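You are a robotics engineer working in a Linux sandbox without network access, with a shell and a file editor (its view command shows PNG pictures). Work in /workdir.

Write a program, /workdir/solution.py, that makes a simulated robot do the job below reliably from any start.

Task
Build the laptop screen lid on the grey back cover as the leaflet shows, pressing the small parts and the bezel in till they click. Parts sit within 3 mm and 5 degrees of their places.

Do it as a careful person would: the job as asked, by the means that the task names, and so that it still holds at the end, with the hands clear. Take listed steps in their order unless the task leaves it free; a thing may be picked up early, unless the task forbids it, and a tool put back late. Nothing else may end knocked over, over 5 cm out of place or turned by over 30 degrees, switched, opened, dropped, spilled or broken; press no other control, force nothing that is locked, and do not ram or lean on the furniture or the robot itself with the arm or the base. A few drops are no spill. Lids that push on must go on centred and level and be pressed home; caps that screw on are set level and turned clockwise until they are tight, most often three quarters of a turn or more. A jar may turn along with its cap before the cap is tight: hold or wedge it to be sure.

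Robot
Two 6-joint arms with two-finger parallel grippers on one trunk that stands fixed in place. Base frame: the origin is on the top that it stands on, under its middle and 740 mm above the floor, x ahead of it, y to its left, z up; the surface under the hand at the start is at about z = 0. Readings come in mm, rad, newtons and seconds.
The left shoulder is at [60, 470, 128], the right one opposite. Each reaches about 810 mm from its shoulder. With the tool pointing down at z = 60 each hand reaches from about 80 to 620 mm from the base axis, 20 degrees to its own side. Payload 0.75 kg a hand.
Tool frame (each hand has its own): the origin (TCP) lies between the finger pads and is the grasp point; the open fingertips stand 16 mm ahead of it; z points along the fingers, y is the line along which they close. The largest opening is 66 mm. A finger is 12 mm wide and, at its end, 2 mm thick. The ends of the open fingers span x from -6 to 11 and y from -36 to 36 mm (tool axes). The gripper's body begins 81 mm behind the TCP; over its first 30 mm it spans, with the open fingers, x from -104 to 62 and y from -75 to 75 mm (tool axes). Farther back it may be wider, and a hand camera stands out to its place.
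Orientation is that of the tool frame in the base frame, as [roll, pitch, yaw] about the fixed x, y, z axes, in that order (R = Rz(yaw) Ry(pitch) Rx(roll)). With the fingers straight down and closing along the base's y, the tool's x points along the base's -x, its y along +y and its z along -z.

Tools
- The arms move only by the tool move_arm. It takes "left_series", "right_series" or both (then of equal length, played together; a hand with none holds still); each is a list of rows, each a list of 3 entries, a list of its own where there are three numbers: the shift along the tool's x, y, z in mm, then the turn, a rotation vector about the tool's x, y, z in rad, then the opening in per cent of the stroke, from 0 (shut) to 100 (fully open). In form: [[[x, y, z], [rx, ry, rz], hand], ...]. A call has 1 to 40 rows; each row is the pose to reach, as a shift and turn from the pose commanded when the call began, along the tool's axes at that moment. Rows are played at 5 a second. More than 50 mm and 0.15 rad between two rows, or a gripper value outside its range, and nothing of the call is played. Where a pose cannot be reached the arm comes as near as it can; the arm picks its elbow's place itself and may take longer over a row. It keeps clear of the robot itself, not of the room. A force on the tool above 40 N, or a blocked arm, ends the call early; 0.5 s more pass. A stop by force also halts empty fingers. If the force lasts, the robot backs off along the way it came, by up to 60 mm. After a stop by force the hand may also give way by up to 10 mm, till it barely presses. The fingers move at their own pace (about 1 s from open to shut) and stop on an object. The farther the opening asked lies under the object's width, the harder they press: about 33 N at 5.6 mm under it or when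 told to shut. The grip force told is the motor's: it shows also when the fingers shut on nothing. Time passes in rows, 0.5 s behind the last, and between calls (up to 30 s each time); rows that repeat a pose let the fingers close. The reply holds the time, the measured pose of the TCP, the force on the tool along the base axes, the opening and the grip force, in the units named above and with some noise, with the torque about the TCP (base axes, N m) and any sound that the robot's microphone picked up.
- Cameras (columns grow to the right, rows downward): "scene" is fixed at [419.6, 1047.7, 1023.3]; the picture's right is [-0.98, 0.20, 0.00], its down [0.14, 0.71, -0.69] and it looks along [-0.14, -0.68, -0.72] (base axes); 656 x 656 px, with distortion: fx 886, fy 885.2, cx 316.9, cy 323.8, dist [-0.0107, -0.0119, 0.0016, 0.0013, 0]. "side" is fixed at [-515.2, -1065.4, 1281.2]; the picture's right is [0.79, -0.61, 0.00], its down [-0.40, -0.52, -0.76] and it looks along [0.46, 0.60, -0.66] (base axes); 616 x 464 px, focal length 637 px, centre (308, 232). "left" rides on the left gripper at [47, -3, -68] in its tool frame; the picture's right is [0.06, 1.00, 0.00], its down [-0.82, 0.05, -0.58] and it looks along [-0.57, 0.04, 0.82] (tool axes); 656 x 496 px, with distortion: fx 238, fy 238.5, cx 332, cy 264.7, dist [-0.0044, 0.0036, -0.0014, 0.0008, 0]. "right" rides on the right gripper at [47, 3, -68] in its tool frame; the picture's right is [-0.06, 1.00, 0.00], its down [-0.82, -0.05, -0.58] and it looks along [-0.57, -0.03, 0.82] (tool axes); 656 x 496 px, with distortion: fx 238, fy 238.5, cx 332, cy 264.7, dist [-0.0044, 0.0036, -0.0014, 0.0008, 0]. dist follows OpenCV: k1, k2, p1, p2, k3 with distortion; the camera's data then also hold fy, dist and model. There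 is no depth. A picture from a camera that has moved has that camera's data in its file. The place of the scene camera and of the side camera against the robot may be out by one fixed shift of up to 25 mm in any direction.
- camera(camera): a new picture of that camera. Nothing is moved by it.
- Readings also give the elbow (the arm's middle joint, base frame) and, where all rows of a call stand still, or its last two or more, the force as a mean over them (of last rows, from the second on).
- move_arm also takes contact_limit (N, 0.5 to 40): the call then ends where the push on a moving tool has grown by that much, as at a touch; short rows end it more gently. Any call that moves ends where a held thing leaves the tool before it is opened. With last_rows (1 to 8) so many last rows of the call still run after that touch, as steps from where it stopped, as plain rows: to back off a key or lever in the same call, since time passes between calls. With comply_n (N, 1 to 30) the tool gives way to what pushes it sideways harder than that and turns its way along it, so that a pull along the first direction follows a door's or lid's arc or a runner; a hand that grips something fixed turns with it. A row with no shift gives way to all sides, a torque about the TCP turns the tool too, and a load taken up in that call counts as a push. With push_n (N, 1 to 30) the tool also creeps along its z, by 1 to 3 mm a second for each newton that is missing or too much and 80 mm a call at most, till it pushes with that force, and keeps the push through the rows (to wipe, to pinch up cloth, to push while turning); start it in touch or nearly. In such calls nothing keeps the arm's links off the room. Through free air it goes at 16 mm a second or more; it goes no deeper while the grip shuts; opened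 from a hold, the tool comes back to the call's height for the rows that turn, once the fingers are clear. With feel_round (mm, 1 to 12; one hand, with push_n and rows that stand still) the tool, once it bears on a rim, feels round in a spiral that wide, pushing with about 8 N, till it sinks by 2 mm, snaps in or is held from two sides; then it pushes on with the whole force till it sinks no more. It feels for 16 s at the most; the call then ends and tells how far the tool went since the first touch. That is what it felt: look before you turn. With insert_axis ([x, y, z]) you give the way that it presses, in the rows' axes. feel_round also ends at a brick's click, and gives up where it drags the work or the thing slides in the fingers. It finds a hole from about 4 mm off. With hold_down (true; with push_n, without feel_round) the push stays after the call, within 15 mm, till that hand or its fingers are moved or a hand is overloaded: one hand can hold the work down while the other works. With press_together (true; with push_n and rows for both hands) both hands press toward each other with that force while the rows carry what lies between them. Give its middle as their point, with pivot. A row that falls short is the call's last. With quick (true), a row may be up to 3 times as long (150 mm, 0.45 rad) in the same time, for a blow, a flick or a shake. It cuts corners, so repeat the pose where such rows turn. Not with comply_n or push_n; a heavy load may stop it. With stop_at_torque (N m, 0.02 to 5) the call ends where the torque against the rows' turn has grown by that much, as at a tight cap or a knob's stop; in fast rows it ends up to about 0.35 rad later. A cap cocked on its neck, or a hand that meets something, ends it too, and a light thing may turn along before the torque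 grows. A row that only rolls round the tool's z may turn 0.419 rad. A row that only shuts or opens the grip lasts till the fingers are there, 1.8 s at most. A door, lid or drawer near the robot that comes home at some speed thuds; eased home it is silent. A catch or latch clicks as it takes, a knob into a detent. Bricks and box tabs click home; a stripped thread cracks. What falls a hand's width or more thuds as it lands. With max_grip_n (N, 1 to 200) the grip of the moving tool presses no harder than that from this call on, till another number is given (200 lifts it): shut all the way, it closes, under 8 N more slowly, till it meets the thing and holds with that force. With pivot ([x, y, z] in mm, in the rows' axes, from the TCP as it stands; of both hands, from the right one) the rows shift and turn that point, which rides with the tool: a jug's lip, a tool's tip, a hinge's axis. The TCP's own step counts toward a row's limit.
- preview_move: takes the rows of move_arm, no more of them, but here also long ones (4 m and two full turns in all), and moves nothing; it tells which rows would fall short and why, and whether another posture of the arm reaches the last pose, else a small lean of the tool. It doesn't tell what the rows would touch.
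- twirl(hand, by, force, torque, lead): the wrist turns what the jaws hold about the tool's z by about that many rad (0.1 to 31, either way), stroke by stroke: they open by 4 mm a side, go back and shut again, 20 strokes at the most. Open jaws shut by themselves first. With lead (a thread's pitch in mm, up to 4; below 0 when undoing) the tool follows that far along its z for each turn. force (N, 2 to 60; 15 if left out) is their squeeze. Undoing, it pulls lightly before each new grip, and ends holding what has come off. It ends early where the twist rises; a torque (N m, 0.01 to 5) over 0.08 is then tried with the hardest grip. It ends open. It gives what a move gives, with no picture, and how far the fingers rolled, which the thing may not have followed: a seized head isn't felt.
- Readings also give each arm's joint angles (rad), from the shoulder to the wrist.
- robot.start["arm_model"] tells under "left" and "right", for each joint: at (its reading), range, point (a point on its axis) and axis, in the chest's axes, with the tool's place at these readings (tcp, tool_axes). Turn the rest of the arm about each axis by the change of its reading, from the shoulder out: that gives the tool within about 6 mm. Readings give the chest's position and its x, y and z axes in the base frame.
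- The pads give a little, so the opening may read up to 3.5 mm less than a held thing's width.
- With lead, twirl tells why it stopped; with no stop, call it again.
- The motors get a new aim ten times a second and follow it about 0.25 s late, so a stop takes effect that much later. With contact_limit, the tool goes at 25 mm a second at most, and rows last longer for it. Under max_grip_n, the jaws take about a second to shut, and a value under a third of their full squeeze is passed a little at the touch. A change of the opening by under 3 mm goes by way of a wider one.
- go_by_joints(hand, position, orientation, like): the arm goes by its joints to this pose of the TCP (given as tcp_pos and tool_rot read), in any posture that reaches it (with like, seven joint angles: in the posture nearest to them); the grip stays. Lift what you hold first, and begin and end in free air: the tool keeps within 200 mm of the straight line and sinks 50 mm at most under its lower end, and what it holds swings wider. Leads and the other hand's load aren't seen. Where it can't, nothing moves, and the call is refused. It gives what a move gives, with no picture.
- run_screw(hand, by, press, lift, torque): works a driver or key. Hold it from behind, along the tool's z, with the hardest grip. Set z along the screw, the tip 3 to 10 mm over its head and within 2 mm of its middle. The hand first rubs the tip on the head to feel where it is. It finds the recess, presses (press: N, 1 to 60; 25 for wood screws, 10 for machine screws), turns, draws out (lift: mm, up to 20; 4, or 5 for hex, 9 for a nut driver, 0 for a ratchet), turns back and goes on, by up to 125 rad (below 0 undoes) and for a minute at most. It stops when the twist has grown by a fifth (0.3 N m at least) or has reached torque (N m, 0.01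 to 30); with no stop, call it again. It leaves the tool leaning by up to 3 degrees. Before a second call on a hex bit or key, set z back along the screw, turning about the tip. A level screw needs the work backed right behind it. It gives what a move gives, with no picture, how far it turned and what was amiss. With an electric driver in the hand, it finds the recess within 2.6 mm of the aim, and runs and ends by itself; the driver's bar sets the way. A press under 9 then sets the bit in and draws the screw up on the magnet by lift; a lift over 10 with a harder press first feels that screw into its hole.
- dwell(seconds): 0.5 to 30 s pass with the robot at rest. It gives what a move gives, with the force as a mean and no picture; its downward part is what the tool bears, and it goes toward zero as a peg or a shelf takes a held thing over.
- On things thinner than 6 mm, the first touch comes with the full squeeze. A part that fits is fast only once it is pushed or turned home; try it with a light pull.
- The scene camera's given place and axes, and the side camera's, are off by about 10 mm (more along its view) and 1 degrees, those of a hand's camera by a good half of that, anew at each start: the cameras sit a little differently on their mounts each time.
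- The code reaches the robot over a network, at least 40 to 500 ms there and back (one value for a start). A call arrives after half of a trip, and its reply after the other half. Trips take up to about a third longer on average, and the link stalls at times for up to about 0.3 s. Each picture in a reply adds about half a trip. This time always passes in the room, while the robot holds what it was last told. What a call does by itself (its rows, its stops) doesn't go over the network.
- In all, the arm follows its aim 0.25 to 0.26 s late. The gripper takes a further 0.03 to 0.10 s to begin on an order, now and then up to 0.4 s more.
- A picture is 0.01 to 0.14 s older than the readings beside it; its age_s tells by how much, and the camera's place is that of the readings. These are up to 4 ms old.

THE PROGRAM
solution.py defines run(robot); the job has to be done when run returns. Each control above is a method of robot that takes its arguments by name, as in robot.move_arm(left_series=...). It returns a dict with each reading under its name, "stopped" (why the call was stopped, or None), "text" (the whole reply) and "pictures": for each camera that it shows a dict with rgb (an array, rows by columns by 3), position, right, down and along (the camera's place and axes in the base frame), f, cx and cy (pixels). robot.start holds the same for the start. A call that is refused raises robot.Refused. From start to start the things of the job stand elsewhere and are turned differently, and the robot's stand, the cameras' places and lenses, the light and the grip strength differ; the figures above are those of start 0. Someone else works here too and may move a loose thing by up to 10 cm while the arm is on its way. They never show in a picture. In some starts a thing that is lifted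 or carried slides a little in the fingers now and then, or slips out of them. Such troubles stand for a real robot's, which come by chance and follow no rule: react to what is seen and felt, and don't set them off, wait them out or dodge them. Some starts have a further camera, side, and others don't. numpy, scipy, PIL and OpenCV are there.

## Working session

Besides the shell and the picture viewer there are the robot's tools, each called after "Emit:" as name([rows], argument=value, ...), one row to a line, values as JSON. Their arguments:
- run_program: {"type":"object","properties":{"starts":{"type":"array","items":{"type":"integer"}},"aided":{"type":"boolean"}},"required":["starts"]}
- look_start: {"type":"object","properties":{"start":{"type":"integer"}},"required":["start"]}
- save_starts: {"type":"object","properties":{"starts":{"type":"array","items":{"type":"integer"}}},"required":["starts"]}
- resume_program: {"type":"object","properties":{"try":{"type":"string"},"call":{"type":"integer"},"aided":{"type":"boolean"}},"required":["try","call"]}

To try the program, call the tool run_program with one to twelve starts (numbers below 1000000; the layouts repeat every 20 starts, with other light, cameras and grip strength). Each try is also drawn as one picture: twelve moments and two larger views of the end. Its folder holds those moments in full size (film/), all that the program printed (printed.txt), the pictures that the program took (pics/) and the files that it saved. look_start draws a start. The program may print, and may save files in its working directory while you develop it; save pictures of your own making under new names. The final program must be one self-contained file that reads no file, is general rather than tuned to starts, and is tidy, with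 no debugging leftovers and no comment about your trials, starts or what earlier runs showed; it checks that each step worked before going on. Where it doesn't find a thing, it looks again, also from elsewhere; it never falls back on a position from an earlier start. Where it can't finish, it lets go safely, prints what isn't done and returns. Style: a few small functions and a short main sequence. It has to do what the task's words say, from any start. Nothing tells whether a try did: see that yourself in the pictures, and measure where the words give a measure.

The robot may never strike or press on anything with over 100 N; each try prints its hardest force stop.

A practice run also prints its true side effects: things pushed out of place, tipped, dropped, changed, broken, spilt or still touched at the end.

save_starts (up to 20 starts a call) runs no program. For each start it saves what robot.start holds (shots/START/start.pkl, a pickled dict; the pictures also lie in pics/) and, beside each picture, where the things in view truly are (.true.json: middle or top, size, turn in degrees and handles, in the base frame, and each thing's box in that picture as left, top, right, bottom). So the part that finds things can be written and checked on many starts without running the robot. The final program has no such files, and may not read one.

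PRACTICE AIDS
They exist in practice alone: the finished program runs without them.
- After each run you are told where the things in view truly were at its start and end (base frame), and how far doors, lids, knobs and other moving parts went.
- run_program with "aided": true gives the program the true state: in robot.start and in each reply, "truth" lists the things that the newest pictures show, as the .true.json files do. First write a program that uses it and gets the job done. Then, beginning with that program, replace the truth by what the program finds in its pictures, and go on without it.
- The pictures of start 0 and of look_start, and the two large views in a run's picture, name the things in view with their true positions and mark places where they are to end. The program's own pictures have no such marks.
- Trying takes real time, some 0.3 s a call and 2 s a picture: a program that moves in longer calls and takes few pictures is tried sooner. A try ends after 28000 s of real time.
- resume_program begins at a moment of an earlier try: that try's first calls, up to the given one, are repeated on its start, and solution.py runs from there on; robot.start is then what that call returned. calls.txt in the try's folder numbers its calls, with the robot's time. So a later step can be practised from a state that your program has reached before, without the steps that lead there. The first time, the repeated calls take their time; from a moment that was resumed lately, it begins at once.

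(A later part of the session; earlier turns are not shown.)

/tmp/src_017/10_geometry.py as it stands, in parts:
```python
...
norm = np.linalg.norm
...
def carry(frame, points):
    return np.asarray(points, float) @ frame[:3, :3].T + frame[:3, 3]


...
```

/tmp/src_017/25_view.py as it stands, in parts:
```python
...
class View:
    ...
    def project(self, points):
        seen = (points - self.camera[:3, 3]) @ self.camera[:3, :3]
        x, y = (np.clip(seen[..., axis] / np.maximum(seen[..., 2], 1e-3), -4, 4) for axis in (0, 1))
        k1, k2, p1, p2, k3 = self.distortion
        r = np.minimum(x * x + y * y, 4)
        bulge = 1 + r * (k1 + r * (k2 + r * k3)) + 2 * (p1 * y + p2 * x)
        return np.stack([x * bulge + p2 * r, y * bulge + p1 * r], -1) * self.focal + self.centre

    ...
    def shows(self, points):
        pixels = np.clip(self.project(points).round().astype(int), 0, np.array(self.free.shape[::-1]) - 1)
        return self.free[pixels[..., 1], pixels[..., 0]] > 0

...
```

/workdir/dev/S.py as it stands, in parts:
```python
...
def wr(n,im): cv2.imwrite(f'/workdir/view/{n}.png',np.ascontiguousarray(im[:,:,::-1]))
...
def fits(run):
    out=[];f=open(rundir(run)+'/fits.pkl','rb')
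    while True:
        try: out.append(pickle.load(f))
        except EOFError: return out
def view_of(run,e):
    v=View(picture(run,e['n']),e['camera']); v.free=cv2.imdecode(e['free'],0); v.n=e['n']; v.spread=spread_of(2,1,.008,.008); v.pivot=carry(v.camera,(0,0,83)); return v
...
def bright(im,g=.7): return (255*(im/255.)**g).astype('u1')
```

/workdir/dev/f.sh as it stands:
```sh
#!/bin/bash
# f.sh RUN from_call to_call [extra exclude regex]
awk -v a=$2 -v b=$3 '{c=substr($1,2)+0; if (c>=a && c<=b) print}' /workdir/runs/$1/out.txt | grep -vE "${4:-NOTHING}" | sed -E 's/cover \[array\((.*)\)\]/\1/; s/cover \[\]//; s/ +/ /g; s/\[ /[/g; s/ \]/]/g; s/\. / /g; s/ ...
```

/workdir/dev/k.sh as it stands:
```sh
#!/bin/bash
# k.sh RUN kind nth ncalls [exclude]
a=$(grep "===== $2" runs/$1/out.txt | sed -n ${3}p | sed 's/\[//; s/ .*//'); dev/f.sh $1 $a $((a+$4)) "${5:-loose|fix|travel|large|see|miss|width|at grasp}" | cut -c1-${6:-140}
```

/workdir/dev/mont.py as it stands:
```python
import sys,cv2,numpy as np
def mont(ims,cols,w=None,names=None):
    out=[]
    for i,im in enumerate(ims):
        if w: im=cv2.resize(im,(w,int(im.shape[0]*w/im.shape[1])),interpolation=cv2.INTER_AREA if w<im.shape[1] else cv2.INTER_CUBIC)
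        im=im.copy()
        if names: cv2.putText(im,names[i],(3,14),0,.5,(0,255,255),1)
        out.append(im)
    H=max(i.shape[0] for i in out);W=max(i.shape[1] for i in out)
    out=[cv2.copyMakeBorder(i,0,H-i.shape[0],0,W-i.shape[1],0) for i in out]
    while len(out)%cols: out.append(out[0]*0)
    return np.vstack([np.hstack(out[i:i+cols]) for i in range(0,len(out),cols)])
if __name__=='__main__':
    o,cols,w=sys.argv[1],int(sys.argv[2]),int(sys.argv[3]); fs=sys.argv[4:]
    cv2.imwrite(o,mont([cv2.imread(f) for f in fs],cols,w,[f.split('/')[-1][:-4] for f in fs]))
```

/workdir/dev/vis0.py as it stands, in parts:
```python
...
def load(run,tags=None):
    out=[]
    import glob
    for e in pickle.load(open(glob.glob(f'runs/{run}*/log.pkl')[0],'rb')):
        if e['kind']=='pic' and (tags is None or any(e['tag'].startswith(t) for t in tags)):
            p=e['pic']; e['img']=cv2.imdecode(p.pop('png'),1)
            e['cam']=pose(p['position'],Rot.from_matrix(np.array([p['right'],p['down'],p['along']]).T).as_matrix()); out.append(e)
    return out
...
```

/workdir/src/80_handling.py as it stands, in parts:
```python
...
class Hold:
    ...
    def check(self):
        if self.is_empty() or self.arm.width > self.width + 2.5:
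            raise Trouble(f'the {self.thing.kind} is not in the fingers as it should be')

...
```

```bash
cd /workdir && dev/f.sh 024_start117 325 432 "travel|  large|miss|at grasp|loose|fix|see (panel|bezel)" | cut -c1-170 | head -110
```

```text
[327] TEXT heard: snap
[327] poke [91.4 85.3 15] 0 [0.6 -0.6 2.5 0.1 -0.8 -0.1] [-1.2, 1.8, 5.0]
[329] TRUE aerial [92 85 9 0 0 180] tilt 0 [9.0, 16.0] est-true [-0.6 0.3 0.7] 
[329] ===== microphone
[329] == move microphone left 1.1 grasp [0 0.5 3.3 0 -10 90] from [85.7 -79 0.3 0 -0 57.5] to [405.8 98 9 0 0 1.2]
[332] see microphone 332 0.74/27 [-0 -0 0 0 0 0.9] [-232.1 -123.5 0.4 0 -0 57.8]
[335] see microphone 335 0.56/24 [-0.9 0.3 0.1 0 0 0.4] [-233.1 -123.2 0.5 0 -0 58.2]
[337] width 8.0
[339] see microphone 339 0.57/13 [-0.6 0.2 0.2 0 0 0] [-233.8 -123.4 29.5 -0.1 0.3 58.1]
[339] see microphone 339 0.57/13 [-0.6 0.3 0.1 0 0 0] [-233.8 -123.4 29.5 -0.1 0.3 58.1]
[339] TRUE microphone [-232 -123 29 0 0 -122] tilt 0 [29.0, 36.0] est-true [-1.8 -0.4 0.5] 
[342] see microphone 342 0.47/10 [0 0.2 0 -0 -0 0] [91.4 45.5 34.2 -0.3 -0.2 0.4]
[342] see microphone 342 0.47/10 [0 0.2 0 -0 -0 0] [91.4 45.5 34.2 -0.3 -0.2 0.4]
[342] TRUE microphone [92 43 35 0 0 180] tilt 0 [35.0, 41.0] est-true [-0.7 2.3 -0.8] 
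[346] TRUE microphone [93 43 17 0 0 180] tilt 0 [17.0, 23.0] est-true [-0.5 1.8 -0.9] 
[347] press 0 [0.5 -1.1 1.5 0.3 0 0] [-2.2, 1.5, 3.7] 8.0
[347] TOUCH microphone [0.5 -1.1 1.5 0.3 0 0]
[348] press 2 [0.5 -1 1.4 0.4 0.1 0] [-3.5, 3.2, 7.2] 8.0
[353] see microphone 353 0.79/25 [0.4 -1.8 0.3 0.1 0.1 -0.4] [91.4 46.1 9.7 0 0 0]
[353] SITS microphone 0.75 [0 0 0.7 0 0 0]
[353] TRUE microphone [92 44 10 0 0 180] tilt 3 [10.0, 17.0] est-true [-0.6 2.1 -0.3] 
[357] poke [91.4 46.1 15] 0 [0.4 -0.1 2.7 -0.3 -0.3 0.1] [-3.2, 4.2, 4.8]
[358] poke [91.4 46.1 15] 3 [0.6 -0.5 2.5 -0.3 -0.3 0.1] [-2.2, 2.6, 7.5]
[359] poke [91.4 46.1 15] 6 [0.5 -0.8 2.2 -0.2 -0.2 0.2] [-3.7, 3.5, 14.6]
[360] poke [91.4 46.1 15] 10 [0.3 -1.7 1.9 -0.3 -0.1 0.2] [-3.1, 3.1, 19.3]
[362] TRUE microphone [92 42 9 0 0 -178] tilt 9 [9.0, 18.0] est-true [-0.6 4.1 0.7] 
[366] poke [91.4 46.1 15] 0 [-0.4 -0.7 2.9 -0.5 -0.3 0.1] [-1.5, 1.1, 5.9]
[367] poke [91.4 46.1 15] 3 [-0.6 -0.5 2.6 -0.4 -0.2 0.1] [-2.2, 3.6, 7.6]
[368] poke [91.4 46.1 15] 6 [-0.5 -1.4 2.5 -0.5 -0 0.2] [-1.8, 1.7, 12.7]
[369] poke [91.4 46.1 15] 10 [-0.5 -2 2.1 -0.5 0.1 0.2] [-2.3, 3.1, 20.0]
[371] TRUE microphone [92 40 9 0 0 -177] tilt 10 [9.0, 18.0] est-true [-0.6 6.1 1.9] 
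[371] PRINT the microphone did not click
[371] == move microphone left 3.9 grasp [0 0 2.6 0 0 -90] from [405.8 98 11.1 0 0 1.2] to [405.8 98 9 0 0 1.2]
[373] see microphone 373 0.62/21 [0.6 -4.8 0.3 -0.1 0.1 1.8] [91.9 41.3 11.4 -0.1 0.1 1.8]
[375] see microphone 375 0.64/29 [-0.1 0.2 0.2 -0.4 0.1 1.5] [91.9 41.5 11.6 -0.4 0.2 3.3]
[377] width 8.2
[379] see microphone 379 0.49/11 [-0 0.2 -0 0 0 0.1] [92.7 42.1 38.8 -0.2 0.4 3.4]
[379] see microphone 379 0.51/11 [-0 0.2 -0 0 0 0.1] [92.7 42.1 38.8 -0.2 0.4 3.4]
[379] TRUE microphone [93 40 35 0 0 -176] tilt 10 [35.0, 44.0] est-true [-0.2 1.9 3.8] 
[381] see microphone 381 0.49/11 [-0 0.2 -0 -0 0 0.1] [90.3 48.4 33 0.2 0.1 0.4]
[381] see microphone 381 0.49/11 [-0 0.2 -0 -0 0 0.1] [90.3 48.5 33 0.2 0.1 0.4]
[381] TRUE microphone [91 47 30 0 0 180] tilt 10 [30.0, 39.0] est-true [-0.7 1.2 3] 
[385] TRUE microphone [92 44 13 0 0 180] tilt 10 [13.0, 22.0] est-true [0 1.6 3.2] 
[386] press 0 [-0.1 -0.7 2.7 0.2 0.5 -0.1] [-2.4, 3.0, 4.0] 8.2
[386] TOUCH microphone [-0.1 -0.7 2.7 0.2 0.5 -0.1]
[387] press 2 [-0.2 -1.2 2.5 0.2 0.6 -0] [-3.0, 3.1, 8.6] 8.2
[392] see microphone 392 0.68/32 [0.5 -3.6 0.3 -0.5 -1.1 0.9] [91.4 46.1 9.7 0 0 0]
[392] SITS microphone 0.61 [0 0 0.7 0 0 0]
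[392] TRUE microphone [92 43 9 0 0 180] tilt 9 [9.0, 18.0] est-true [-0.6 3.1 0.7] 
[396] poke [91.4 46.1 15] 0 [1.3 -1.4 3 -0.5 -0.4 -0.2] [-0.8, 1.5, 4.4]
[397] poke [91.4 46.1 15] 3 [1.7 -1.5 2.8 -0.4 -0.3 -0] [-2.1, 2.9, 5.8]
[398] poke [91.4 46.1 15] 6 [2.3 -1.9 2.2 -0.5 -0.5 -0] [0.5, 0.2, 12.7]
[399] poke [91.4 46.1 15] 10 [2.3 -2.4 1.8 -0.4 -0.4 -0.2] [-3.4, 3.5, 18.9]
[401] TRUE microphone [92 42 9 0 0 -177] tilt 9 [9.0, 18.0] est-true [-0.6 4.1 0.7] 
[405] poke [91.4 46.1 15] 0 [0.3 -0.7 3 -0.6 -0.4 0.2] [-1.0, 1.7, 3.4]
[406] poke [91.4 46.1 15] 3 [0.8 -1 2.6 -0.6 -0.4 0.2] [-2.5, 2.3, 7.5]
[407] poke [91.4 46.1 15] 6 [1.2 -1.5 2.2 -0.6 -0.4 0.2] [-1.8, 2.7, 12.9]
[408] poke [91.4 46.1 15] 10 [1.3 -2.1 1.8 -0.6 -0.2 0.2] [-2.8, 3.4, 19.3]
[410] TRUE microphone [92 41 9 0 0 -175] tilt 10 [9.0, 18.0] est-true [-0.6 5.1 1.8] 
[410] PRINT the microphone did not click
[410] == move microphone left 5.2 grasp [0 0 2.6 0 0 0] from [405.8 98 10.8 0 0 1.2] to [405.8 98 9 0 0 1.2]
[412] see microphone 412 0.73/27 [0.4 -4.6 0.2 -0.3 -0 3.9] [91.7 41.5 11 -0.3 -0 3.9]
[415] see microphone 415 0.75/38 [-0.3 0.1 0.2 -0.5 -0.1 2.8] [91.5 41.6 11.2 -0.8 -0.1 6.7]
[417] width 15.1
[419] see microphone 419 0.63/20 [-0.5 0 -0 -0 0 0] [91.1 40.1 38.7 -0.7 0 6.8]
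[419] TRUE microphone [92 40 36 0 0 -174] tilt 6 [36.0, 44.0] est-true [-0.4 0 2.7] 
[421] see microphone 421 0.68/22 [-0.4 0.1 -0 -0 0 0] [90.9 45.7 33.1 0 -0 -0.1]
[421] TRUE microphone [92 45 31 0 0 180] tilt 5 [31.0, 39.0] est-true [-0.6 0.5 2.1] 
[424] TRUE microphone [94 44 15 0 0 180] tilt 5 [15.0, 22.0] est-true [-1 0.9 1.7] 
[425] TEXT heard: snap
[425] press 0 [-0.2 -0.3 1.5 0.4 0.3 -0] [-2.1, 1.3, 5.3] 15.1
[425] TOUCH microphone [-0.2 -0.3 1.5 0.4 0.3 -0]
[430] see microphone 430 0.73/29 [-0.5 -0.1 0.3 0.1 -0 -0.3] [91.4 46.1 9.7 0 0 0]
[430] SITS microphone 0.71 [0 0 0.7 0 0 0]
[430] TRUE microphone [91 45 9 0 0 180] tilt 0 [9.0, 16.0] est-true [0.4 1.1 0.7] 
[430] ===== webcam
[430] == move webcam left 0.0 grasp [0 0 2.6 0 0 90] from [352.4 320.6 0 0 -0 10.3] to [406.7 51.9 9 0 0 1.2]
[432] see webcam 432 0.09/13 [3 -7.4 -0 0 0 1.1] [42.8 269.8 0 0 -0 9.1]
[432] PRINT the webcam is not where it was seen
```

```bash
cd /workdir && dev/f.sh 024_start117 595 690 "travel|  large|at grasp|loose|fix" | cut -c1-150 | head -70; echo ------; dev/k.sh 024_start93 cap 1 95 "loose|fix|travel|large|miss|at grasp" | head -80
```

```text
[599] see panel 598 0.70/120 [-0.5 -0.5 0.2 -0.2 -0.5 -0.3] [3.1 -2.1 19.8 -0.4 -1 -0.2]
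[599] see panel 599 0.79/334 [0.5 1.4 0.1 0.1 0.4 0.2] [3.6 -0.7 19.9 -0.2 -0.6 -0]
[599] TRUE panel [4 -1 17 0 0 0] tilt 1 [17.0, 43.0] est-true [-0.4 0.3 2.9] [0., 1]
[599] miss [-0.6 0.7 -5.4 0.2 0.6 0]
[600] press 0 [-0.6 0.3 0.5 0.4 -0 0] [-1.9, 0.5, 1.6] 1.3
[600] TOUCH panel [-0.6 0.3 0.5 0.4 -0 0]
[601] press 3 [-0.7 0.4 0.2 0.5 0.1 0] [-2.5, 2.8, 7.2] 1.3
[607] see panel 606 0.88/376 [0 -0.1 0.3 -0.2 0 0.3] [3 -0.1 13 -0.2 0 0.3]
[607] see panel 607 0.85/370 [-0.3 0.7 -1 0.4 -0 -0.1] [2.7 0.6 12 0.2 0 0.2]
[607] SITS panel 0.86 [-0.3 0.6 0 0.2 0 0.2]
[607] TRUE panel [3 1 12 0 0 0] tilt 0 [12.0, 34.0] est-true [-0.3 -0.4 0] [0., 1]
[607] ===== bezel
[607] == move bezel right 0.0 grasp [-86 0 6 0 0 90] from [363 -374.6 12.1 3.6 -1.9 61.1] to [315.4 50 9.1 0 0 1.2]
[610] see bezel 610 0.75/307 [-7.1 1.5 -2.6 -0.1 0.4 -0.1] [31.6 -423.9 9.5 3.9 -1.6 59.7]
[610] see bezel 610 0.75/307 [0 0 0 -0 0 0] [31.6 -423.9 9.5 3.9 -1.6 59.8]
[613] see bezel 613 0.76/230 [0.7 0.4 -0.1 0 0 0] [32.3 -423.6 9.3 3.9 -1.6 59.8]
[614] width 31.7
[616] see bezel 616 0.78/197 [0.3 0.2 -0.1 0.1 0 0.1] [30.7 -424.6 36.2 4.1 -1.4 59.5]
[616] TRUE bezel [33 -425 25 0 0 59] tilt 4 [25.0, 59.0] est-true [-2.3 0.4 11.2] 
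[618] side view 90 15 True 56
[621] see bezel 620 0.87/220 [0.1 0.1 0.1 -0.1 -0.1 -0] [1.8 2.5 33.6 -0.2 -0.4 0.4]
[621] see bezel 621 0.58/167 [-0.2 -3.6 0.2 0.1 -0.2 -0] [1.5 -1.1 33.9 -0.1 -0.6 0.4]
[621] TRUE bezel [2 -1 34 0 0 0] tilt 0 [34.0, 43.0] est-true [-0.5 -0.1 -0.1] [0., 1]
[625] see bezel 624 0.63/155 [0.2 -0.7 -1.9 0.8 1.2 0] [0.9 -0.5 14.2 1 0.9 -0]
[625] see bezel 625 0.58/237 [-0.4 1.1 0.2 0 -0.2 -0.2] [0.5 0.5 14.4 1 0.7 -0.2]
[625] TRUE bezel [1 1 16 0 0 0] tilt 0 [16.0, 27.0] est-true [-0.5 -0.5 -1.6] [0., 1]
[625] miss [-0.5 -0.6 -3.3 -1 -0.7 0.2]
[628] see bezel 627 0.57/140 [-0.1 -1.8 -0.2 0.1 0.1 -0.3] [-0.1 -0.6 16.9 1.2 -0.4 -0.3]
[628] see bezel 628 0.57/180 [0.4 2.5 0.9 -0.2 -0.2 0.2] [0.3 1.9 17.9 1 -0.6 -0.2]
[628] TRUE bezel [1 2 18 0 0 0] tilt 1 [18.0, 30.0] est-true [-0.7 -0.1 -0.1] [0., 1]
[628] miss [-0.3 -1.9 -6.8 -1 0.6 0.2]
[629] press 0 [-0.2 1.3 1.7 0.4 -0.5 -0.1] [-0.9, -3.5, 3.1] 31.7
[629] TOUCH bezel [-0.2 1.3 1.7 0.4 -0.5 -0.1]
[630] press 3 [-0.2 1.5 1.6 0.3 -0.5 -0.2] [0.5, -1.0, 10.1] 31.7
[636] see bezel 635 0.84/334 [0.5 1.4 2.5 -0.3 -0.2 0] [0.5 1.4 12.3 -0.3 -0.2 0]
[636] see bezel 636 0.73/237 [0.1 0.6 -0.4 -0.2 0 -0.1] [0.7 2 11.9 -0.5 -0.1 -0.1]
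[636] SITS bezel 0.78 [0.6 2 2.8 -0.5 -0.1 -0.1]
[636] TRUE bezel [1 3 11 0 0 0] tilt 1 [11.0, 24.0] est-true [-0.3 -1 0.9] [0., 1]
[636] PRINT the bezel does not sit in its seat
[636] == move bezel left 2.7 grasp [-86 0 6 0 0 -90] from [316 52 11.9 -0.5 -0.1 1.1] to [315.4 50 9.1 0 0 1.2]
[639] see bezel 639 0.66/270 [-0.3 -2.3 0.7 -0.3 -0.2 -0.1] [0.3 -0.3 12.5 -0.7 -0.3 -0.2]
[639] see bezel 639 0.63/257 [0.1 -0.3 -0.2 -0 -0.1 -0] [0.4 -0.6 12.4 -0.7 -0.4 -0.2]
[642] see bezel 642 0.66/196 [-0.3 -0.1 0.1 -0.1 0 0.3] [0.2 -0.7 12.4 -0.8 -0.3 0.1]
[646] width 31.7
[648] see bezel 648 0.73/191 [0.3 -0.8 -1.1 -0.4 0.5 -0.2] [0.7 -1.2 39.9 -0.8 0.5 -0.1]
[648] TRUE bezel [1 2 39 0 0 0] tilt 1 [39.0, 52.0] est-true [-0.3 -3.2 0.9] [0., 1]
[649] side view 90 15 True 23
[652] see bezel 651 0.74/191 [0.1 -0.5 -0.1 0 -0.1 0] [-0.3 0.5 33.6 0.2 -0.1 0.1]
[652] see bezel 652 0.69/256 [-0.3 2.8 0.2 -0.2 0 0.3] [-0.5 3.3 33.9 0 -0 0.4]
[652] TRUE bezel [0 4 33 0 0 0] tilt 1 [33.0, 45.0] est-true [-0.5 -0.7 0.9] [0., 1]
[658] see bezel 657 0.61/158 [0 -0.2 -0.1 0.1 0.2 0.1] [0.7 -0.1 15.3 -1 -0 0.1]
[658] see bezel 658 0.65/261 [1 -0.2 0.1 -0.1 -0.1 -0] [1.7 -0.3 15.4 -1.2 -0.1 0.1]
[658] TRUE bezel [1 0 14 0 0 0] tilt 1 [14.0, 29.0] est-true [0.7 -0.3 1.4] 
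[658] miss [-1.7 0.3 -4.3 1.1 0.1 -0.1]
[662] see bezel 661 0.66/169 [-0.8 -0.8 -0.3 0 -0.1 -0.3] [-0.5 -2.4 17.3 -0.7 -0.4 -0.3]
[662] see bezel 662 0.56/222 [0.8 0.9 0 -0.2 0 0.3] [0.3 -1.5 17.3 -0.9 -0.4 -0]
[662] TRUE bezel [0 -1 17 0 0 0] tilt 1 [17.0, 30.0] est-true [0.3 -0.5 0.3] 
[662] miss [-0.4 1.5 -6.2 0.9 0.4 0]
[663] press 0 [0.2 -0.5 0.1 -0.2 -0.1 -0] [-1.3, 2.5, 1.7] 31.7
[663] TOUCH bezel [0.2 -0.5 0.1 -0.2 -0.1 -0]
[664] press 3 [0.3 -1.1 -0.6 -0.3 -0.1 -0] [-0.6, 2.4, 6.1] 31.7
[670] see bezel 669 0.77/318 [-0.7 -1.1 0.4 -0.4 -0.4 -0] [-0.7 -1.1 10.2 -0.4 -0.4 -0]
[670] see bezel 670 0.78/317 [0.6 0.9 -0.5 0.3 0.1 0.1] [-0.1 -0.2 9.7 -0.1 -0.2 0]
[670] SITS bezel 0.78 [-0.1 -0.2 0.6 -0.1 -0.3 0]
[670] TRUE bezel [0 0 10 0 0 0] tilt 0 [10.0, 20.0] est-true [-0.1 -0.2 -0.3] 
[675] poke [-86 0 18.1] 3 [0.4 -0.5 0.2 -0.3 0.3 0.1] [-0.4, 2.7, 6.6]
[676] TEXT heard: snap
[676] poke [-86 0 18.1] 7 [0.6 -0.3 -0.1 -0.1 0.3 0.1] [-1.6, 5.3, 16.4]
[678] TRUE bezel [0 0 9 0 0 0] tilt 0 [9.0, 18.0] est-true [-0.1 -0.2 0.7] 
[678] ===== cap
------
[428] TRUE bezel [1 0 9 0 0 0] tilt 0 [9.0, 18.0] est-true [-1.8 0.4 -1] [1., 0]
[428] ===== cap
[428] == move cap left 1.5 grasp [0 0 4.6 0 0 0] from [491.6 290 0 0 -0 44.9] to [192 47.1 12 0 0 -2.3]
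[431] see cap 431 0.02/1 [-0.4 4.8 0 -0 -0 -0.2] [178.9 366.8 0 0 -0 47.2]
[431] PRINT the cap is not where it was seen
[437] == move cap right 2.7 grasp [0 0 4.6 0 0 0] from [254.9 -279.8 -0 -0 -0 27.1] to [192 47.1 12 0 0 177.7]
[440] see cap 440 0.87/49 [0 0 -0 0 -0 0.3] [-35.8 -213 -0.1 -0 -0 28.4]
[444] see cap 444 0.77/57 [-0.5 0.2 -0.1 0 -0 0.1] [-36.3 -212.8 -0.2 -0 -0 28.5]
[446] width 29.2
[448] see cap 448 0.78/43 [0.3 0.1 -0 -0 -0 0.1] [-34.4 -211.7 27.7 0.2 -0.1 28.6]
[448] TRUE cap [-34 -212 28 0 0 28] tilt 0 [28.0, 36.0] est-true [-0.4 0.3 -0.3] [1., 0]
[450] see cap 450 0.82/45 [-0.2 0 -0 0 -0 0.1] [-113.2 112.5 35.8 -0.4 0.5 -179.7]
[450] TRUE cap [-113 114 35 0 0 180] tilt 0 [35.0, 43.0] est-true [-0 -1.5 0.8] [1., 0]
[453] TRUE cap [-109 115 23 0 0 180] tilt 0 [23.0, 31.0] est-true [-0.8 -1.2 1] [1., 0]
[454] press 0 [1.5 2.6 5.9 -0.3 -0.5 0.1] [-0.6, -4.1, 6.3] 29.2
[454] TOUCH cap [1.5 2.6 5.9 -0.3 -0.5 0.1]
[457] see cap 457 0.85/46 [-0.1 0 -0 0 -0 0.1] [-111.7 110 29.5 -0.1 0.2 179.9]
[457] TRUE cap [-111 111 29 0 0 180] tilt 0 [29.0, 36.0] est-true [-0.5 -1.1 0.5] [1., 0]
[461] TRUE cap [-110 114 23 0 0 180] tilt 0 [23.0, 30.0] est-true [-0.8 -0.9 0.7] [1., 0]
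[462] press 0 [0.7 2.2 6 0.4 -0.6 0.3] [0.1, 0.8, 9.5] 29.2
[462] TOUCH cap [0.7 2.2 6 0.4 -0.6 0.3]
[465] see cap 465 0.85/46 [-0.2 0 -0 0 -0 0.1] [-111.3 110.4 35.1 -0.4 0.1 -179.8]
[465] TRUE cap [-111 112 34 0 0 180] tilt 0 [34.0, 42.0] est-true [-0.1 -1.6 1.1] [1., 1]
[468] TRUE cap [-110 115 23 0 0 180] tilt 0 [23.0, 31.0] est-true [-0.6 -1.1 1.9] [1., 1]
[469] press 0 [0 1 6.1 0.2 -0.4 0] [-1.8, -6.5, 6.6] 29.2
[469] TOUCH cap [0 1 6.1 0.2 -0.4 0]
[470] press 2 [0.5 2.7 6 0.5 -0.6 0] [-1.4, -3.5, 9.8] 29.2
[471] press 4 [0.8 3.8 5.9 0.9 -0.7 -0] [1.2, 2.4, 14.2] 29.2
[476] see cap 476 0.80/32 [1.6 4.5 0.2 -0.2 0.8 -2.2] [-109.3 116.6 12.9 0.2 -0.8 177.8]
[476] SITS cap 0.45 [1.6 4.5 0.9 -0.2 0.8 -2.2]
[476] TRUE cap [-109 118 8 0 0 -176] tilt 24 [8.0, 27.0] est-true [-0.3 -1.4 4.9] [1., 1]
[476] PRINT the cap does not sit in its seat
[476] == move cap left 9.2 grasp [-1 0 6 0 -20 180] from [193.6 51.6 12.9 0.2 -0.8 175.5] to [192 47.1 12 0 0 -2.3]
[479] see cap 479 0.43/29 [-2.1 0.6 -0 -0.1 0 0.3] [-111.4 117.1 12.9 0.3 -0.8 178.1]
[482] see cap 482 0.39/33 [1.4 -0.3 0.4 -0.4 0.1 3.2] [-111.4 117.1 12.9 0.3 -0.8 178.1]
[485] TEXT heard: pop
[485] width 29.2
[487] see cap 487 0.26/17 [-0.3 -0.1 -0 -0 0 0.4] [-110.8 113.9 40.2 0.1 -0.2 178.3]
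[487] see cap 487 0.34/26 [-6.2 0.5 0 -0 -0 0.2] [-110.8 113.9 40.2 0.1 -0.2 178.3]
[487] TRUE cap [-108 115 37 0 0 -175] tilt 28 [37.0, 58.0] est-true [-2.8 -1.1 3.2] 
[489] see cap 489 0.32/21 [-0.2 0 0 0 0 0] [-110.6 110.9 39.5 0.4 -0.1 0.3]
[489] TRUE cap [-112 112 36 0 0 7] tilt 28 [36.0, 57.0] est-true [1.4 -1.1 3.5] 
[492] TRUE cap [-112 112 21 0 0 6] tilt 27 [21.0, 42.0] est-true [1.9 -2.2 3.7] 
[493] press 0 [-0.2 -1.1 2.6 0.8 0.4 -0.2] [-0.8, -0.4, 1.9] 29.2
[493] TOUCH cap [-0.2 -1.1 2.6 0.8 0.4 -0.2]
[494] TEXT heard: snap
[494] press 2 [-0.2 -1.5 0.7 0.8 0.4 -0.4] [-1.1, 0.2, 2.9] 29.2
[499] see cap 499 0.63/31 [-2.1 -1.7 0.3 1.6 -1.3 10.8] [-112.8 110.2 13 1.6 -1.3 10.7]
[499] SITS cap 0.41 [-2.1 -1.7 1 1.6 -1.3 10.8]
[499] TRUE cap [-112 112 10 0 0 6] tilt 19 [10.0, 27.0] est-true [-0.8 -1.8 3] 
[507] width 29.2
[510] ===== cap
[510] == move cap left 1.9 grasp [0 0 4.6 0 0 180] from [500.8 205.1 0 0 -0 46.6] to [112.5 -23.3 0 0 0 27.7]
[512] see cap 512 0.79/50 [0 0 0 0 -0 0] [191.7 281.7 0 -0 -0 48.9]
[516] see cap 516 0.80/69 [0 0 0.1 0 -0 -0.2] [191.7 281.8 0.2 -0 -0.1 48.7]
[521] width 29.2
[523] see cap 523 0.86/53 [0 0 0 0 -0 0] [191.8 281.5 28.8 -0.3 0 48.5]
[523] TRUE cap [192 283 29 0 0 -131] tilt 0 [29.0, 36.0] est-true [-0.2 -1.5 -0.2] 
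```

```bash
cd /workdir && ls runs/024_start93 runs/024_start93/film; dev/f.sh 024_start93 499 640 "travel|  large|miss|at grasp|loose|fix|see" | cut -c1-150 | head -60; ls runs/024_start93/pics | tail -8
```

```text
runs/024_start93:
calls.txt
check.pkl
film
film.png
fits.pkl
out.txt
pics
printed.txt
settle.pkl
solution.py

runs/024_start93/film:
00_0s.png
01_25s.png
02_86s.png
03_122s.png
04_207s.png
05_271s.png
06_381s.png
07_475s.png
08_660s.png
09_814s.png
10_1057s.png
11_1152s.png
[499] SITS cap 0.41 [-2.1 -1.7 1 1.6 -1.3 10.8]
[499] TRUE cap [-112 112 10 0 0 6] tilt 19 [10.0, 27.0] est-true [-0.8 -1.8 3] 
[507] width 29.2
[510] ===== cap
[510] == move cap left 1.9 grasp [0 0 4.6 0 0 180] from [500.8 205.1 0 0 -0 46.6] to [112.5 -23.3 0 0 0 27.7]
[521] width 29.2
[523] TRUE cap [192 283 29 0 0 -131] tilt 0 [29.0, 36.0] est-true [-0.2 -1.5 -0.2] 
[526] press 0 [0.2 4.4 -1.5 1.6 -0.1 -0.2] [-0.4, 4.9, 1.0] 29.2
[527] press 2 [0.1 3.7 -1.9 1.5 0 -0.2] [-0.1, 2.5, 4.9] 29.2
[530] == move cap right 2.1 grasp [0 0 4.6 0 0 180] from [112.5 -18.7 -1.8 1.5 -0.8 27.4] to [183 -176.7 12 0 0 -2.3]
[538] width 29.2
[540] TRUE cap [-187 43 27 0 0 -150] tilt 0 [27.0, 35.0] est-true [-1.3 -0.3 0.2] 
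[542] TRUE cap [-110 -114 36 0 0 180] tilt 0 [36.0, 44.0] est-true [0.8 -1.4 -1.2] 
[546] TRUE cap [-111 -110 24 0 0 179] tilt 1 [24.0, 32.0] est-true [1 -0.8 -1.6] 
[547] press 0 [-0.8 -1.7 -0.4 -0.4 0.2 -0.2] [-0.3, 0.2, 1.8] 29.2
[547] TOUCH cap [-0.8 -1.7 -0.4 -0.4 0.2 -0.2]
[550] TRUE cap [-110 -112 37 0 0 180] tilt 1 [37.0, 45.0] est-true [0.1 -0.3 0.1] 
[554] TRUE cap [-111 -111 24 0 0 180] tilt 0 [24.0, 31.0] est-true [1.1 0.3 -0.7] 
[555] TEXT heard: snap
[555] press 0 [-0.1 -1.2 -0.1 -1.2 0.7 0.4] [-0.4, -0.7, 2.1] 29.2
[555] TOUCH cap [-0.1 -1.2 -0.1 -1.2 0.7 0.4]
[560] SITS cap 0.82 [0 0 0.7 0 0 0]
[560] TRUE cap [-111 -112 12 0 0 180] tilt 0 [12.0, 20.0] est-true [0.3 0 0.7] 
[560] ===== bumper
[560] == move bumper right 0.0 grasp [0 0 3.8 0 0 90] from [409.9 -303 -0.1 -0 0 74.6] to [382.9 -198.8 14 0 0 -2.3]
[570] width 5.8
[572] TRUE bumper [123 -228 29 0 0 -103] tilt 1 [29.0, 36.0] est-true [-0.4 -1.7 -0.7] 
[574] TRUE bumper [90 -124 39 0 0 180] tilt 1 [39.0, 47.0] est-true [0.7 1.3 0.7] 
[579] TRUE bumper [90 -126 24 0 0 179] tilt 1 [24.0, 32.0] est-true [1 0.5 0.4] 
[580] press 0 [-0.7 -0.3 1.5 -0.5 0.2 -0.1] [-2.3, -1.7, 2.6] 5.8
[580] TOUCH bumper [-0.7 -0.3 1.5 -0.5 0.2 -0.1]
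[581] press 3 [-0.5 -0.3 1.3 -0.6 0.3 -0.1] [-0.9, -0.9, 9.0] 5.8
[586] SITS bumper 0.89 [0 0 0.7 0 0 0]
[586] TRUE bumper [90 -127 16 0 0 180] tilt 0 [16.0, 23.0] est-true [0 1 -1.3] [1., -1]
[591] TEXT heard: snap
[591] poke [90 -126 22] 0 [2.1 1.6 1.8 0.9 -1 0.1] [0.9, -1.5, 2.3]
[593] TRUE bumper [90 -127 15 0 0 180] tilt 0 [15.0, 22.0] est-true [0 1 -0.3] [1., -1]
[593] ===== bumper
[593] == move bumper left 5.3 grasp [1.6 -0 5.8 0 30 180] from [71.6 11.7 0 -0 -0 178.2] to [393.1 53 14 0 0 -2.3]
[601] width 15.0
[603] TRUE bumper [-229 71 29 0 0 -176] tilt 1 [29.0, 36.0] est-true [-0.7 0.4 -0.8] [1., -1]
[605] TRUE bumper [89 128 38 0 0 0] tilt 1 [38.0, 46.0] est-true [-0.9 0.5 0.8] [1., -1]
[611] TRUE bumper [91 124 23 0 0 0] tilt 1 [23.0, 31.0] est-true [-0.2 0.6 0.3] [1., -1]
[612] press 0 [-0.3 0.6 2 -0.1 0.3 0.5] [-2.4, 2.8, 2.4] 15.0
[612] TOUCH bumper [-0.3 0.6 2 -0.1 0.3 0.5]
[613] TEXT heard: snap
[613] press 3 [0.5 0.1 1.2 0.1 0.1 0.3] [-3.3, 3.3, 9.3] 15.0
[614] TEXT heard: pop
[618] SITS bumper 0.92 [0 0 0.7 0 0 0]
[618] TRUE bumper [91 125 16 0 0 0] tilt 0 [16.0, 23.0] est-true [-1 1 -1.3] [1., -1]
[622] TEXT heard: snap
[622] poke [90 126 22] 0 [0.2 -0.1 2 -1 -0.1 0.1] [0.4, -1.0, 3.1]
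[624] TRUE bumper [91 125 15 0 0 0] tilt 0 [15.0, 22.0] est-true [-1 1 -0.3] [1., -1]
[625] END ['snap', 'pop', 'snap'] real 1819 cpu 150
655_left.json
655_left.png
661_left.json
661_left.png
668_left.json
668_left.png
670_left.json
670_left.png
```

```bash
cd /workdir && cat dev/v.py; python3 dev/v.py 024_start93 3 3 230,150,450,370 -476 -482 -489 -499 -502 -560 2>&1 | tail -3
```

```text
"usage: v.py run cols scale crop(x0,y0,x1,y1|-) n n ... (negative n: no overlay)"
from S import *
run,cols,k,crop=sys.argv[1],int(sys.argv[2]),float(sys.argv[3]),sys.argv[4];F=fits(run);ims=[];names=[]
for n in map(int,sys.argv[5:]):
    im=bright(cv2.resize(picture(run,abs(n))['rgb'],None,fx=k,fy=k,interpolation=cv2.INTER_CUBIC));es=[e for e in F if e['n']==n]
    for e in es:
        b=bodies_of(e)
        if b: im=overlay(view_of(run,e),b,sum([bodies_of(o) for o in es if o['label']!=e['label']],[]),k,im,(0,255,255) if e['label']=='fix' else (0,255,0))
    if crop!='-': c=[int(int(a)*k) for a in crop.split(',')];im=im[c[1]:c[3],c[0]:c[2]]
    ims.append(im);names.append(f'{abs(n)} '+','.join(e['label'] for e in es))
wr('v',mont(ims,cols,None,names))
    f=fs[cams.index(n)]; p=json.load(open(f[:-4]+'.json')); p['rgb']=cv2.imread(f)[:,:,::-1].copy(); return p
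         ~~~~~~~~~~^^^
ValueError: 502 is not in list
```

View /workdir/view/v.png

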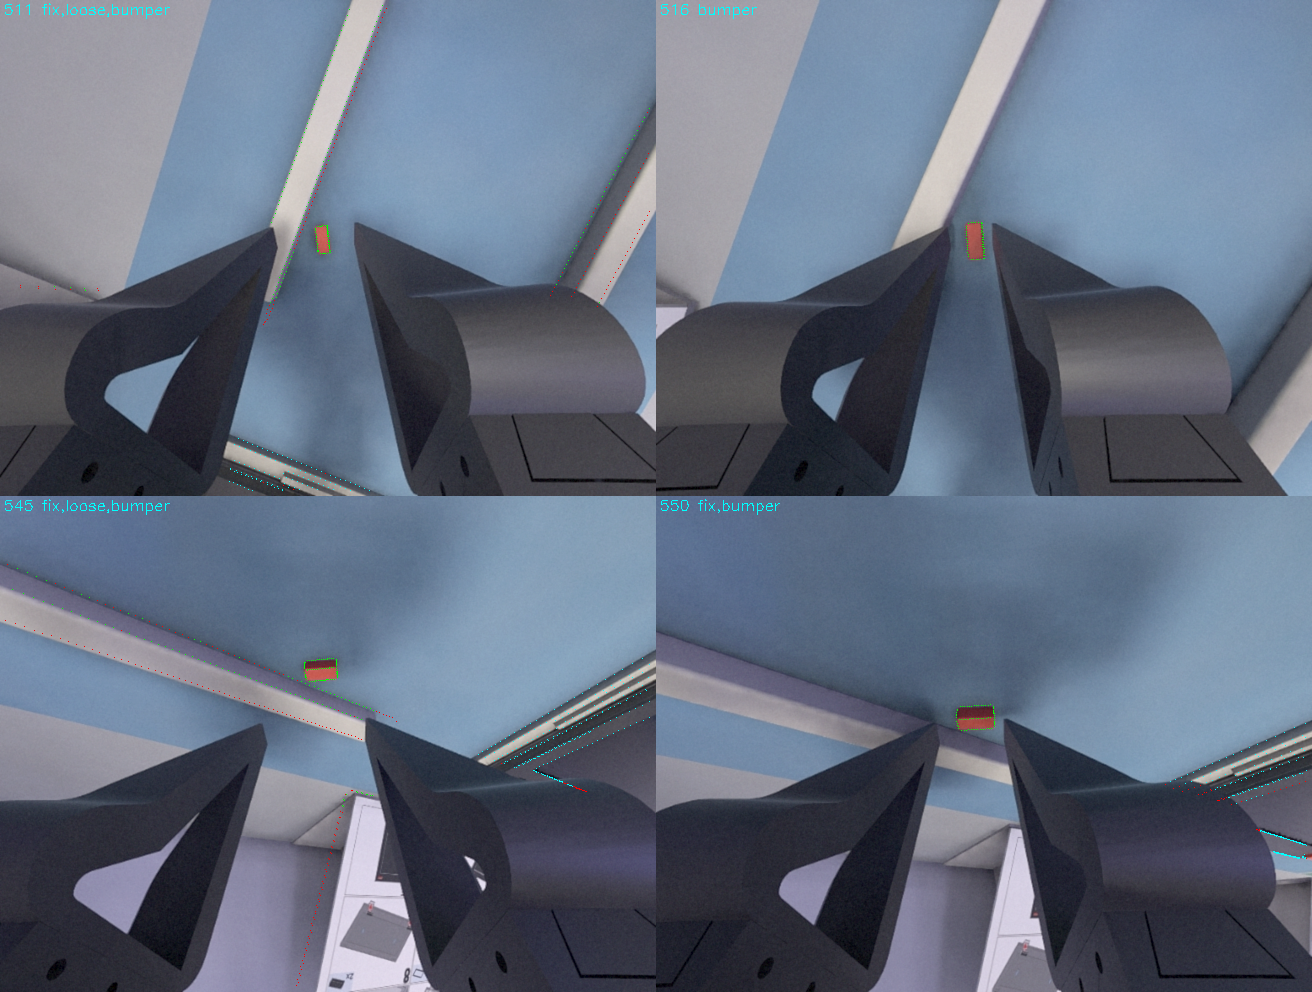

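```bash
cd /workdir && dev/f.sh 024_start93 499 510 "travel" | cut -c1-150; python3 dev/v.py 024_start93 3 2.2 230,150,450,340 -476 -482 -489 -499 -503 -560 2>&1 | tail -1 ; python3 dev/v.py 024_start93 3 2.2 230,150,450,340 -476 -482 -489 -499 -501 -560 2>&1 | tail -1
```

```text
[499] fix left 499 0.78/379 [-0.1 -0.1 0.2 0.2 -0.3 -0]
[499] see cap 499 0.63/31 [-2.1 -1.7 0.3 1.6 -1.3 10.8] [-112.8 110.2 13 1.6 -1.3 10.7]
[499] SITS cap 0.41 [-2.1 -1.7 1 1.6 -1.3 10.8]
[499] TRUE cap [-112 112 10 0 0 6] tilt 19 [10.0, 27.0] est-true [-0.8 -1.8 3] 
[501] fix left 501 0.77/281 [-0.8 -1.5 1 0.3 -0.3 0.2]
[506] at grasp [0.2 -0.6 0.7 0.4 0.5 0.1] bias [0.4 -1.2 -1.4 0.5 1.8 -1.3]
[507] width 29.2
[510] ===== cap
[510] == move cap left 1.9 grasp [0 0 4.6 0 0 180] from [500.8 205.1 0 0 -0 46.6] to [112.5 -23.3 0 0 0 27.7]
ValueError: 503 is not in list
```

View /workdir/view/v.png

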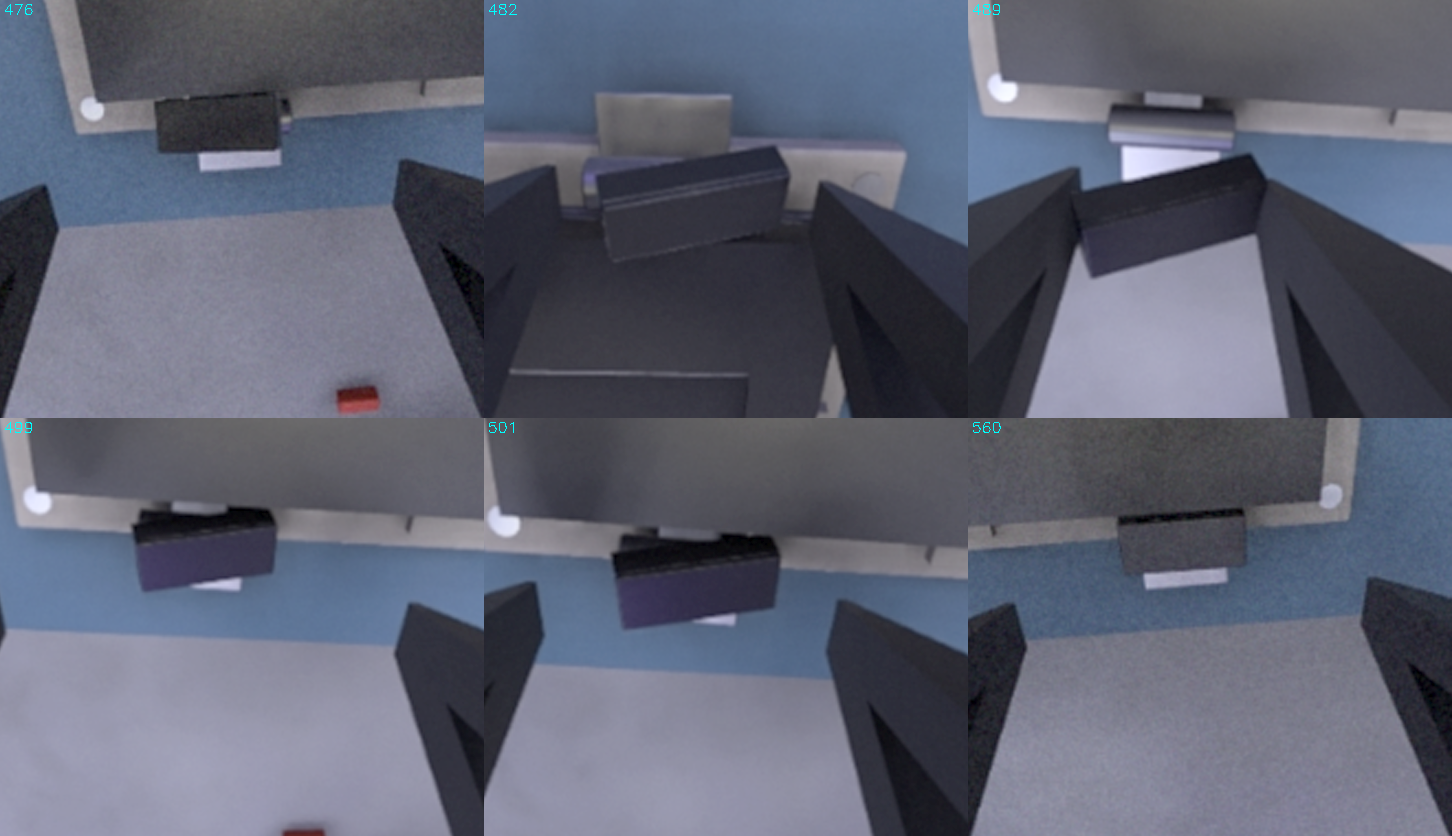

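View /workdir/runs/024_start93/film.png

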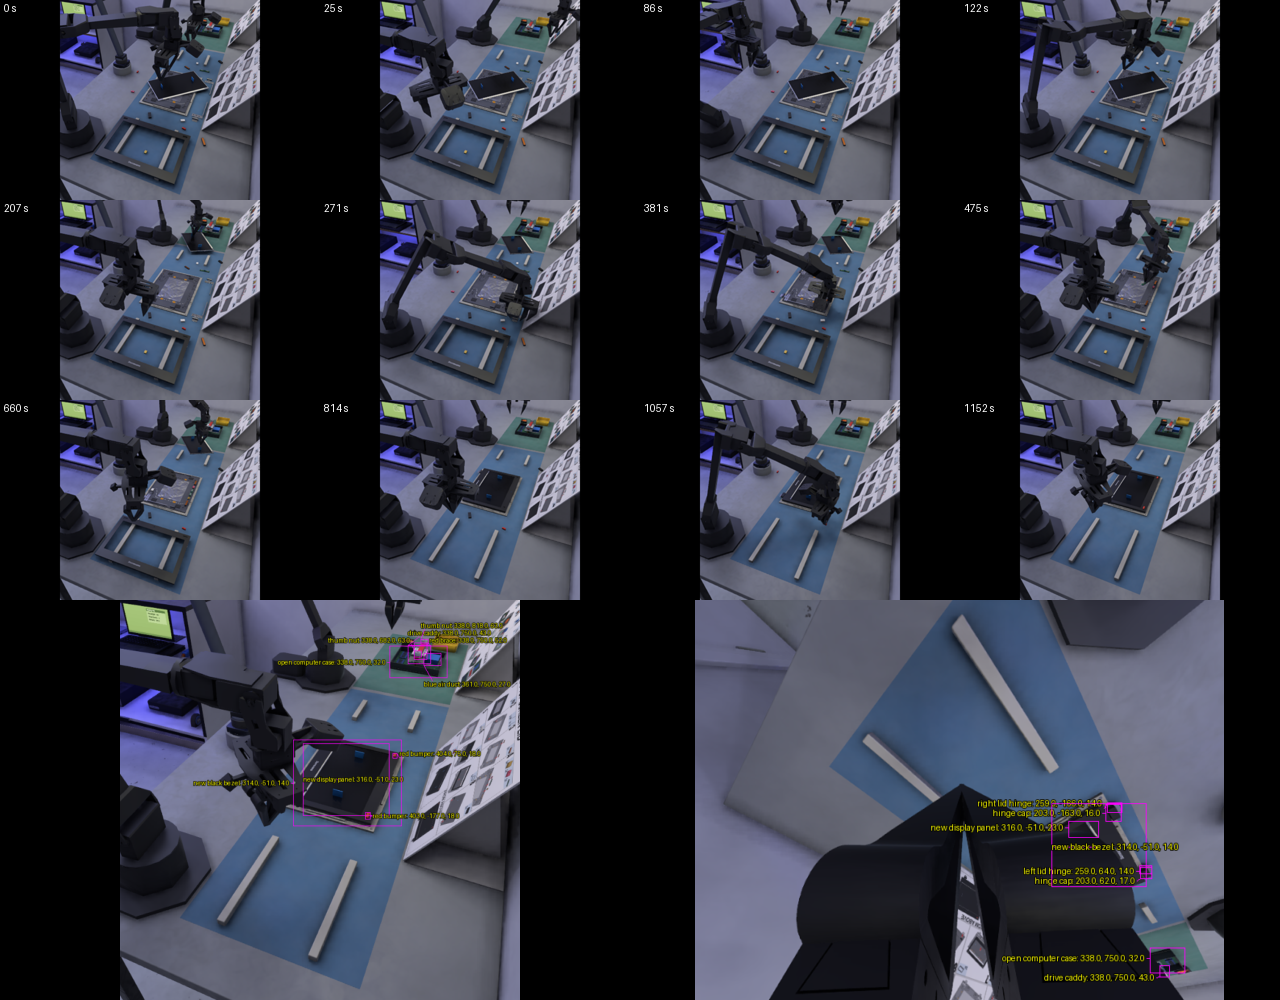

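```bash
cd /workdir && cat dev/S.py | head -40; cat > dev/at.py <<'E'
"usage: at.py run from to x y z half_mm : crops round a point of the lid in all pictures that show it"
from S import *
run,a,b=sys.argv[1],int(sys.argv[2]),int(sys.argv[3]);p=np.array(list(map(float,sys.argv[4:7])));half=float(sys.argv[7])
F=fits(run);import pickle
nest=None
with open(f'/workdir/runs/{run}/check.pkl','rb') as f: nest=pickle.load(f)['nest']
P=carry(nest,p);ims=[];names=[];seen=set()
for e in F:
    if a<=e['n']<=b and e['n'] not in seen and e['label']!='fix':
        seen.add(e['n']);v=view_of(run,e);d=norm(P-v.camera[:3,3])
        if v.shows(P[None])[0] and d<260:
            c=v.project(P);r=half*238/d
            M=np.array([[150/r,0,150-c[0]*150/r],[0,150/r,150-c[1]*150/r]])
            ims.append(bright(cv2.warpAffine(v.rgb,M,(300,300),flags=cv2.INTER_CUBIC)));names.append(f"{e['n']} {d:.0f}")
wr('v',mont(ims[-10:],5,None,names[-10:]))
E
python3 dev/at.py 024_start93 500 700 -110.7 112 16 30
```

```text
import glob,pickle,json,sys,time,os
for _f in sorted(glob.glob('/workdir/src/*.py')): exec(compile(open(_f).read(),_f,'exec'))
sys.path.insert(0,'/workdir/dev')
from mont import mont
np.set_printoptions(suppress=True,precision=1,linewidth=200)
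def show(d): return np.array2string(np.r_[d[:3], np.degrees(d[3:])], precision=1)
def showp(T): return show(np.r_[T[:3, 3], Rotation.from_matrix(T[:3, :3]).as_euler('xyz')])
def wr(n,im): cv2.imwrite(f'/workdir/view/{n}.png',np.ascontiguousarray(im[:,:,::-1]))
def rundir(r): return glob.glob(f'/workdir/runs/{r}')[0]
def picture(run,n):
    cams=[int(l.split()[0]) for l in open(rundir(run)+'/calls.txt') if l.strip().endswith('camera')]
    fs=sorted((f for f in glob.glob(f'{rundir(run)}/pics/*.png') if not os.path.basename(f).startswith('000')),key=lambda f:int(os.path.basename(f).split('_')[0]))
    assert len(fs)<=len(cams),(len(fs),len(cams))
    f=fs[cams.index(n)]; p=json.load(open(f[:-4]+'.json')); p['rgb']=cv2.imread(f)[:,:,::-1].copy(); return p
def fits(run):
    out=[];f=open(rundir(run)+'/fits.pkl','rb')
    while True:
        try: out.append(pickle.load(f))
        except EOFError: return out
def view_of(run,e):
    v=View(picture(run,e['n']),e['camera']); v.free=cv2.imdecode(e['free'],0); v.n=e['n']; v.spread=spread_of(2,1,.008,.008); v.pivot=carry(v.camera,(0,0,83)); return v
def bodies_of(e): return [(SHAPES[k],T) for k,T in e['bodies'] if k in SHAPES]
def overlay(v,bodies,others=(),k=2,im=None,col=(0,255,0)):
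    P,D,W,w,_=visible_edges(v,bodies,others)
    if im is None: im=cv2.resize(v.rgb,None,fx=k,fy=k,interpolation=cv2.INTER_CUBIC)
    if not len(P): return im
    u,n,_=v.edge_normals(P,D)
    o,st=edge_candidates(v,u,n,W,3);j=(st*np.exp(-o*o/4)).argmax(1)
    for i,a in enumerate(u):
        p=(a*k+(k-1)/2); good=st[i,j[i]]*np.exp(-.5*(o[i,j[i]]/1.2)**2)>.3
        if 0<=p[0]<im.shape[1]-1 and 0<=p[1]<im.shape[0]-1: im[int(round(p[1])),int(round(p[0]))]=col if good else (255,0,0)
    return im
def bright(im,g=.7): return (255*(im/255.)**g).astype('u1')
```

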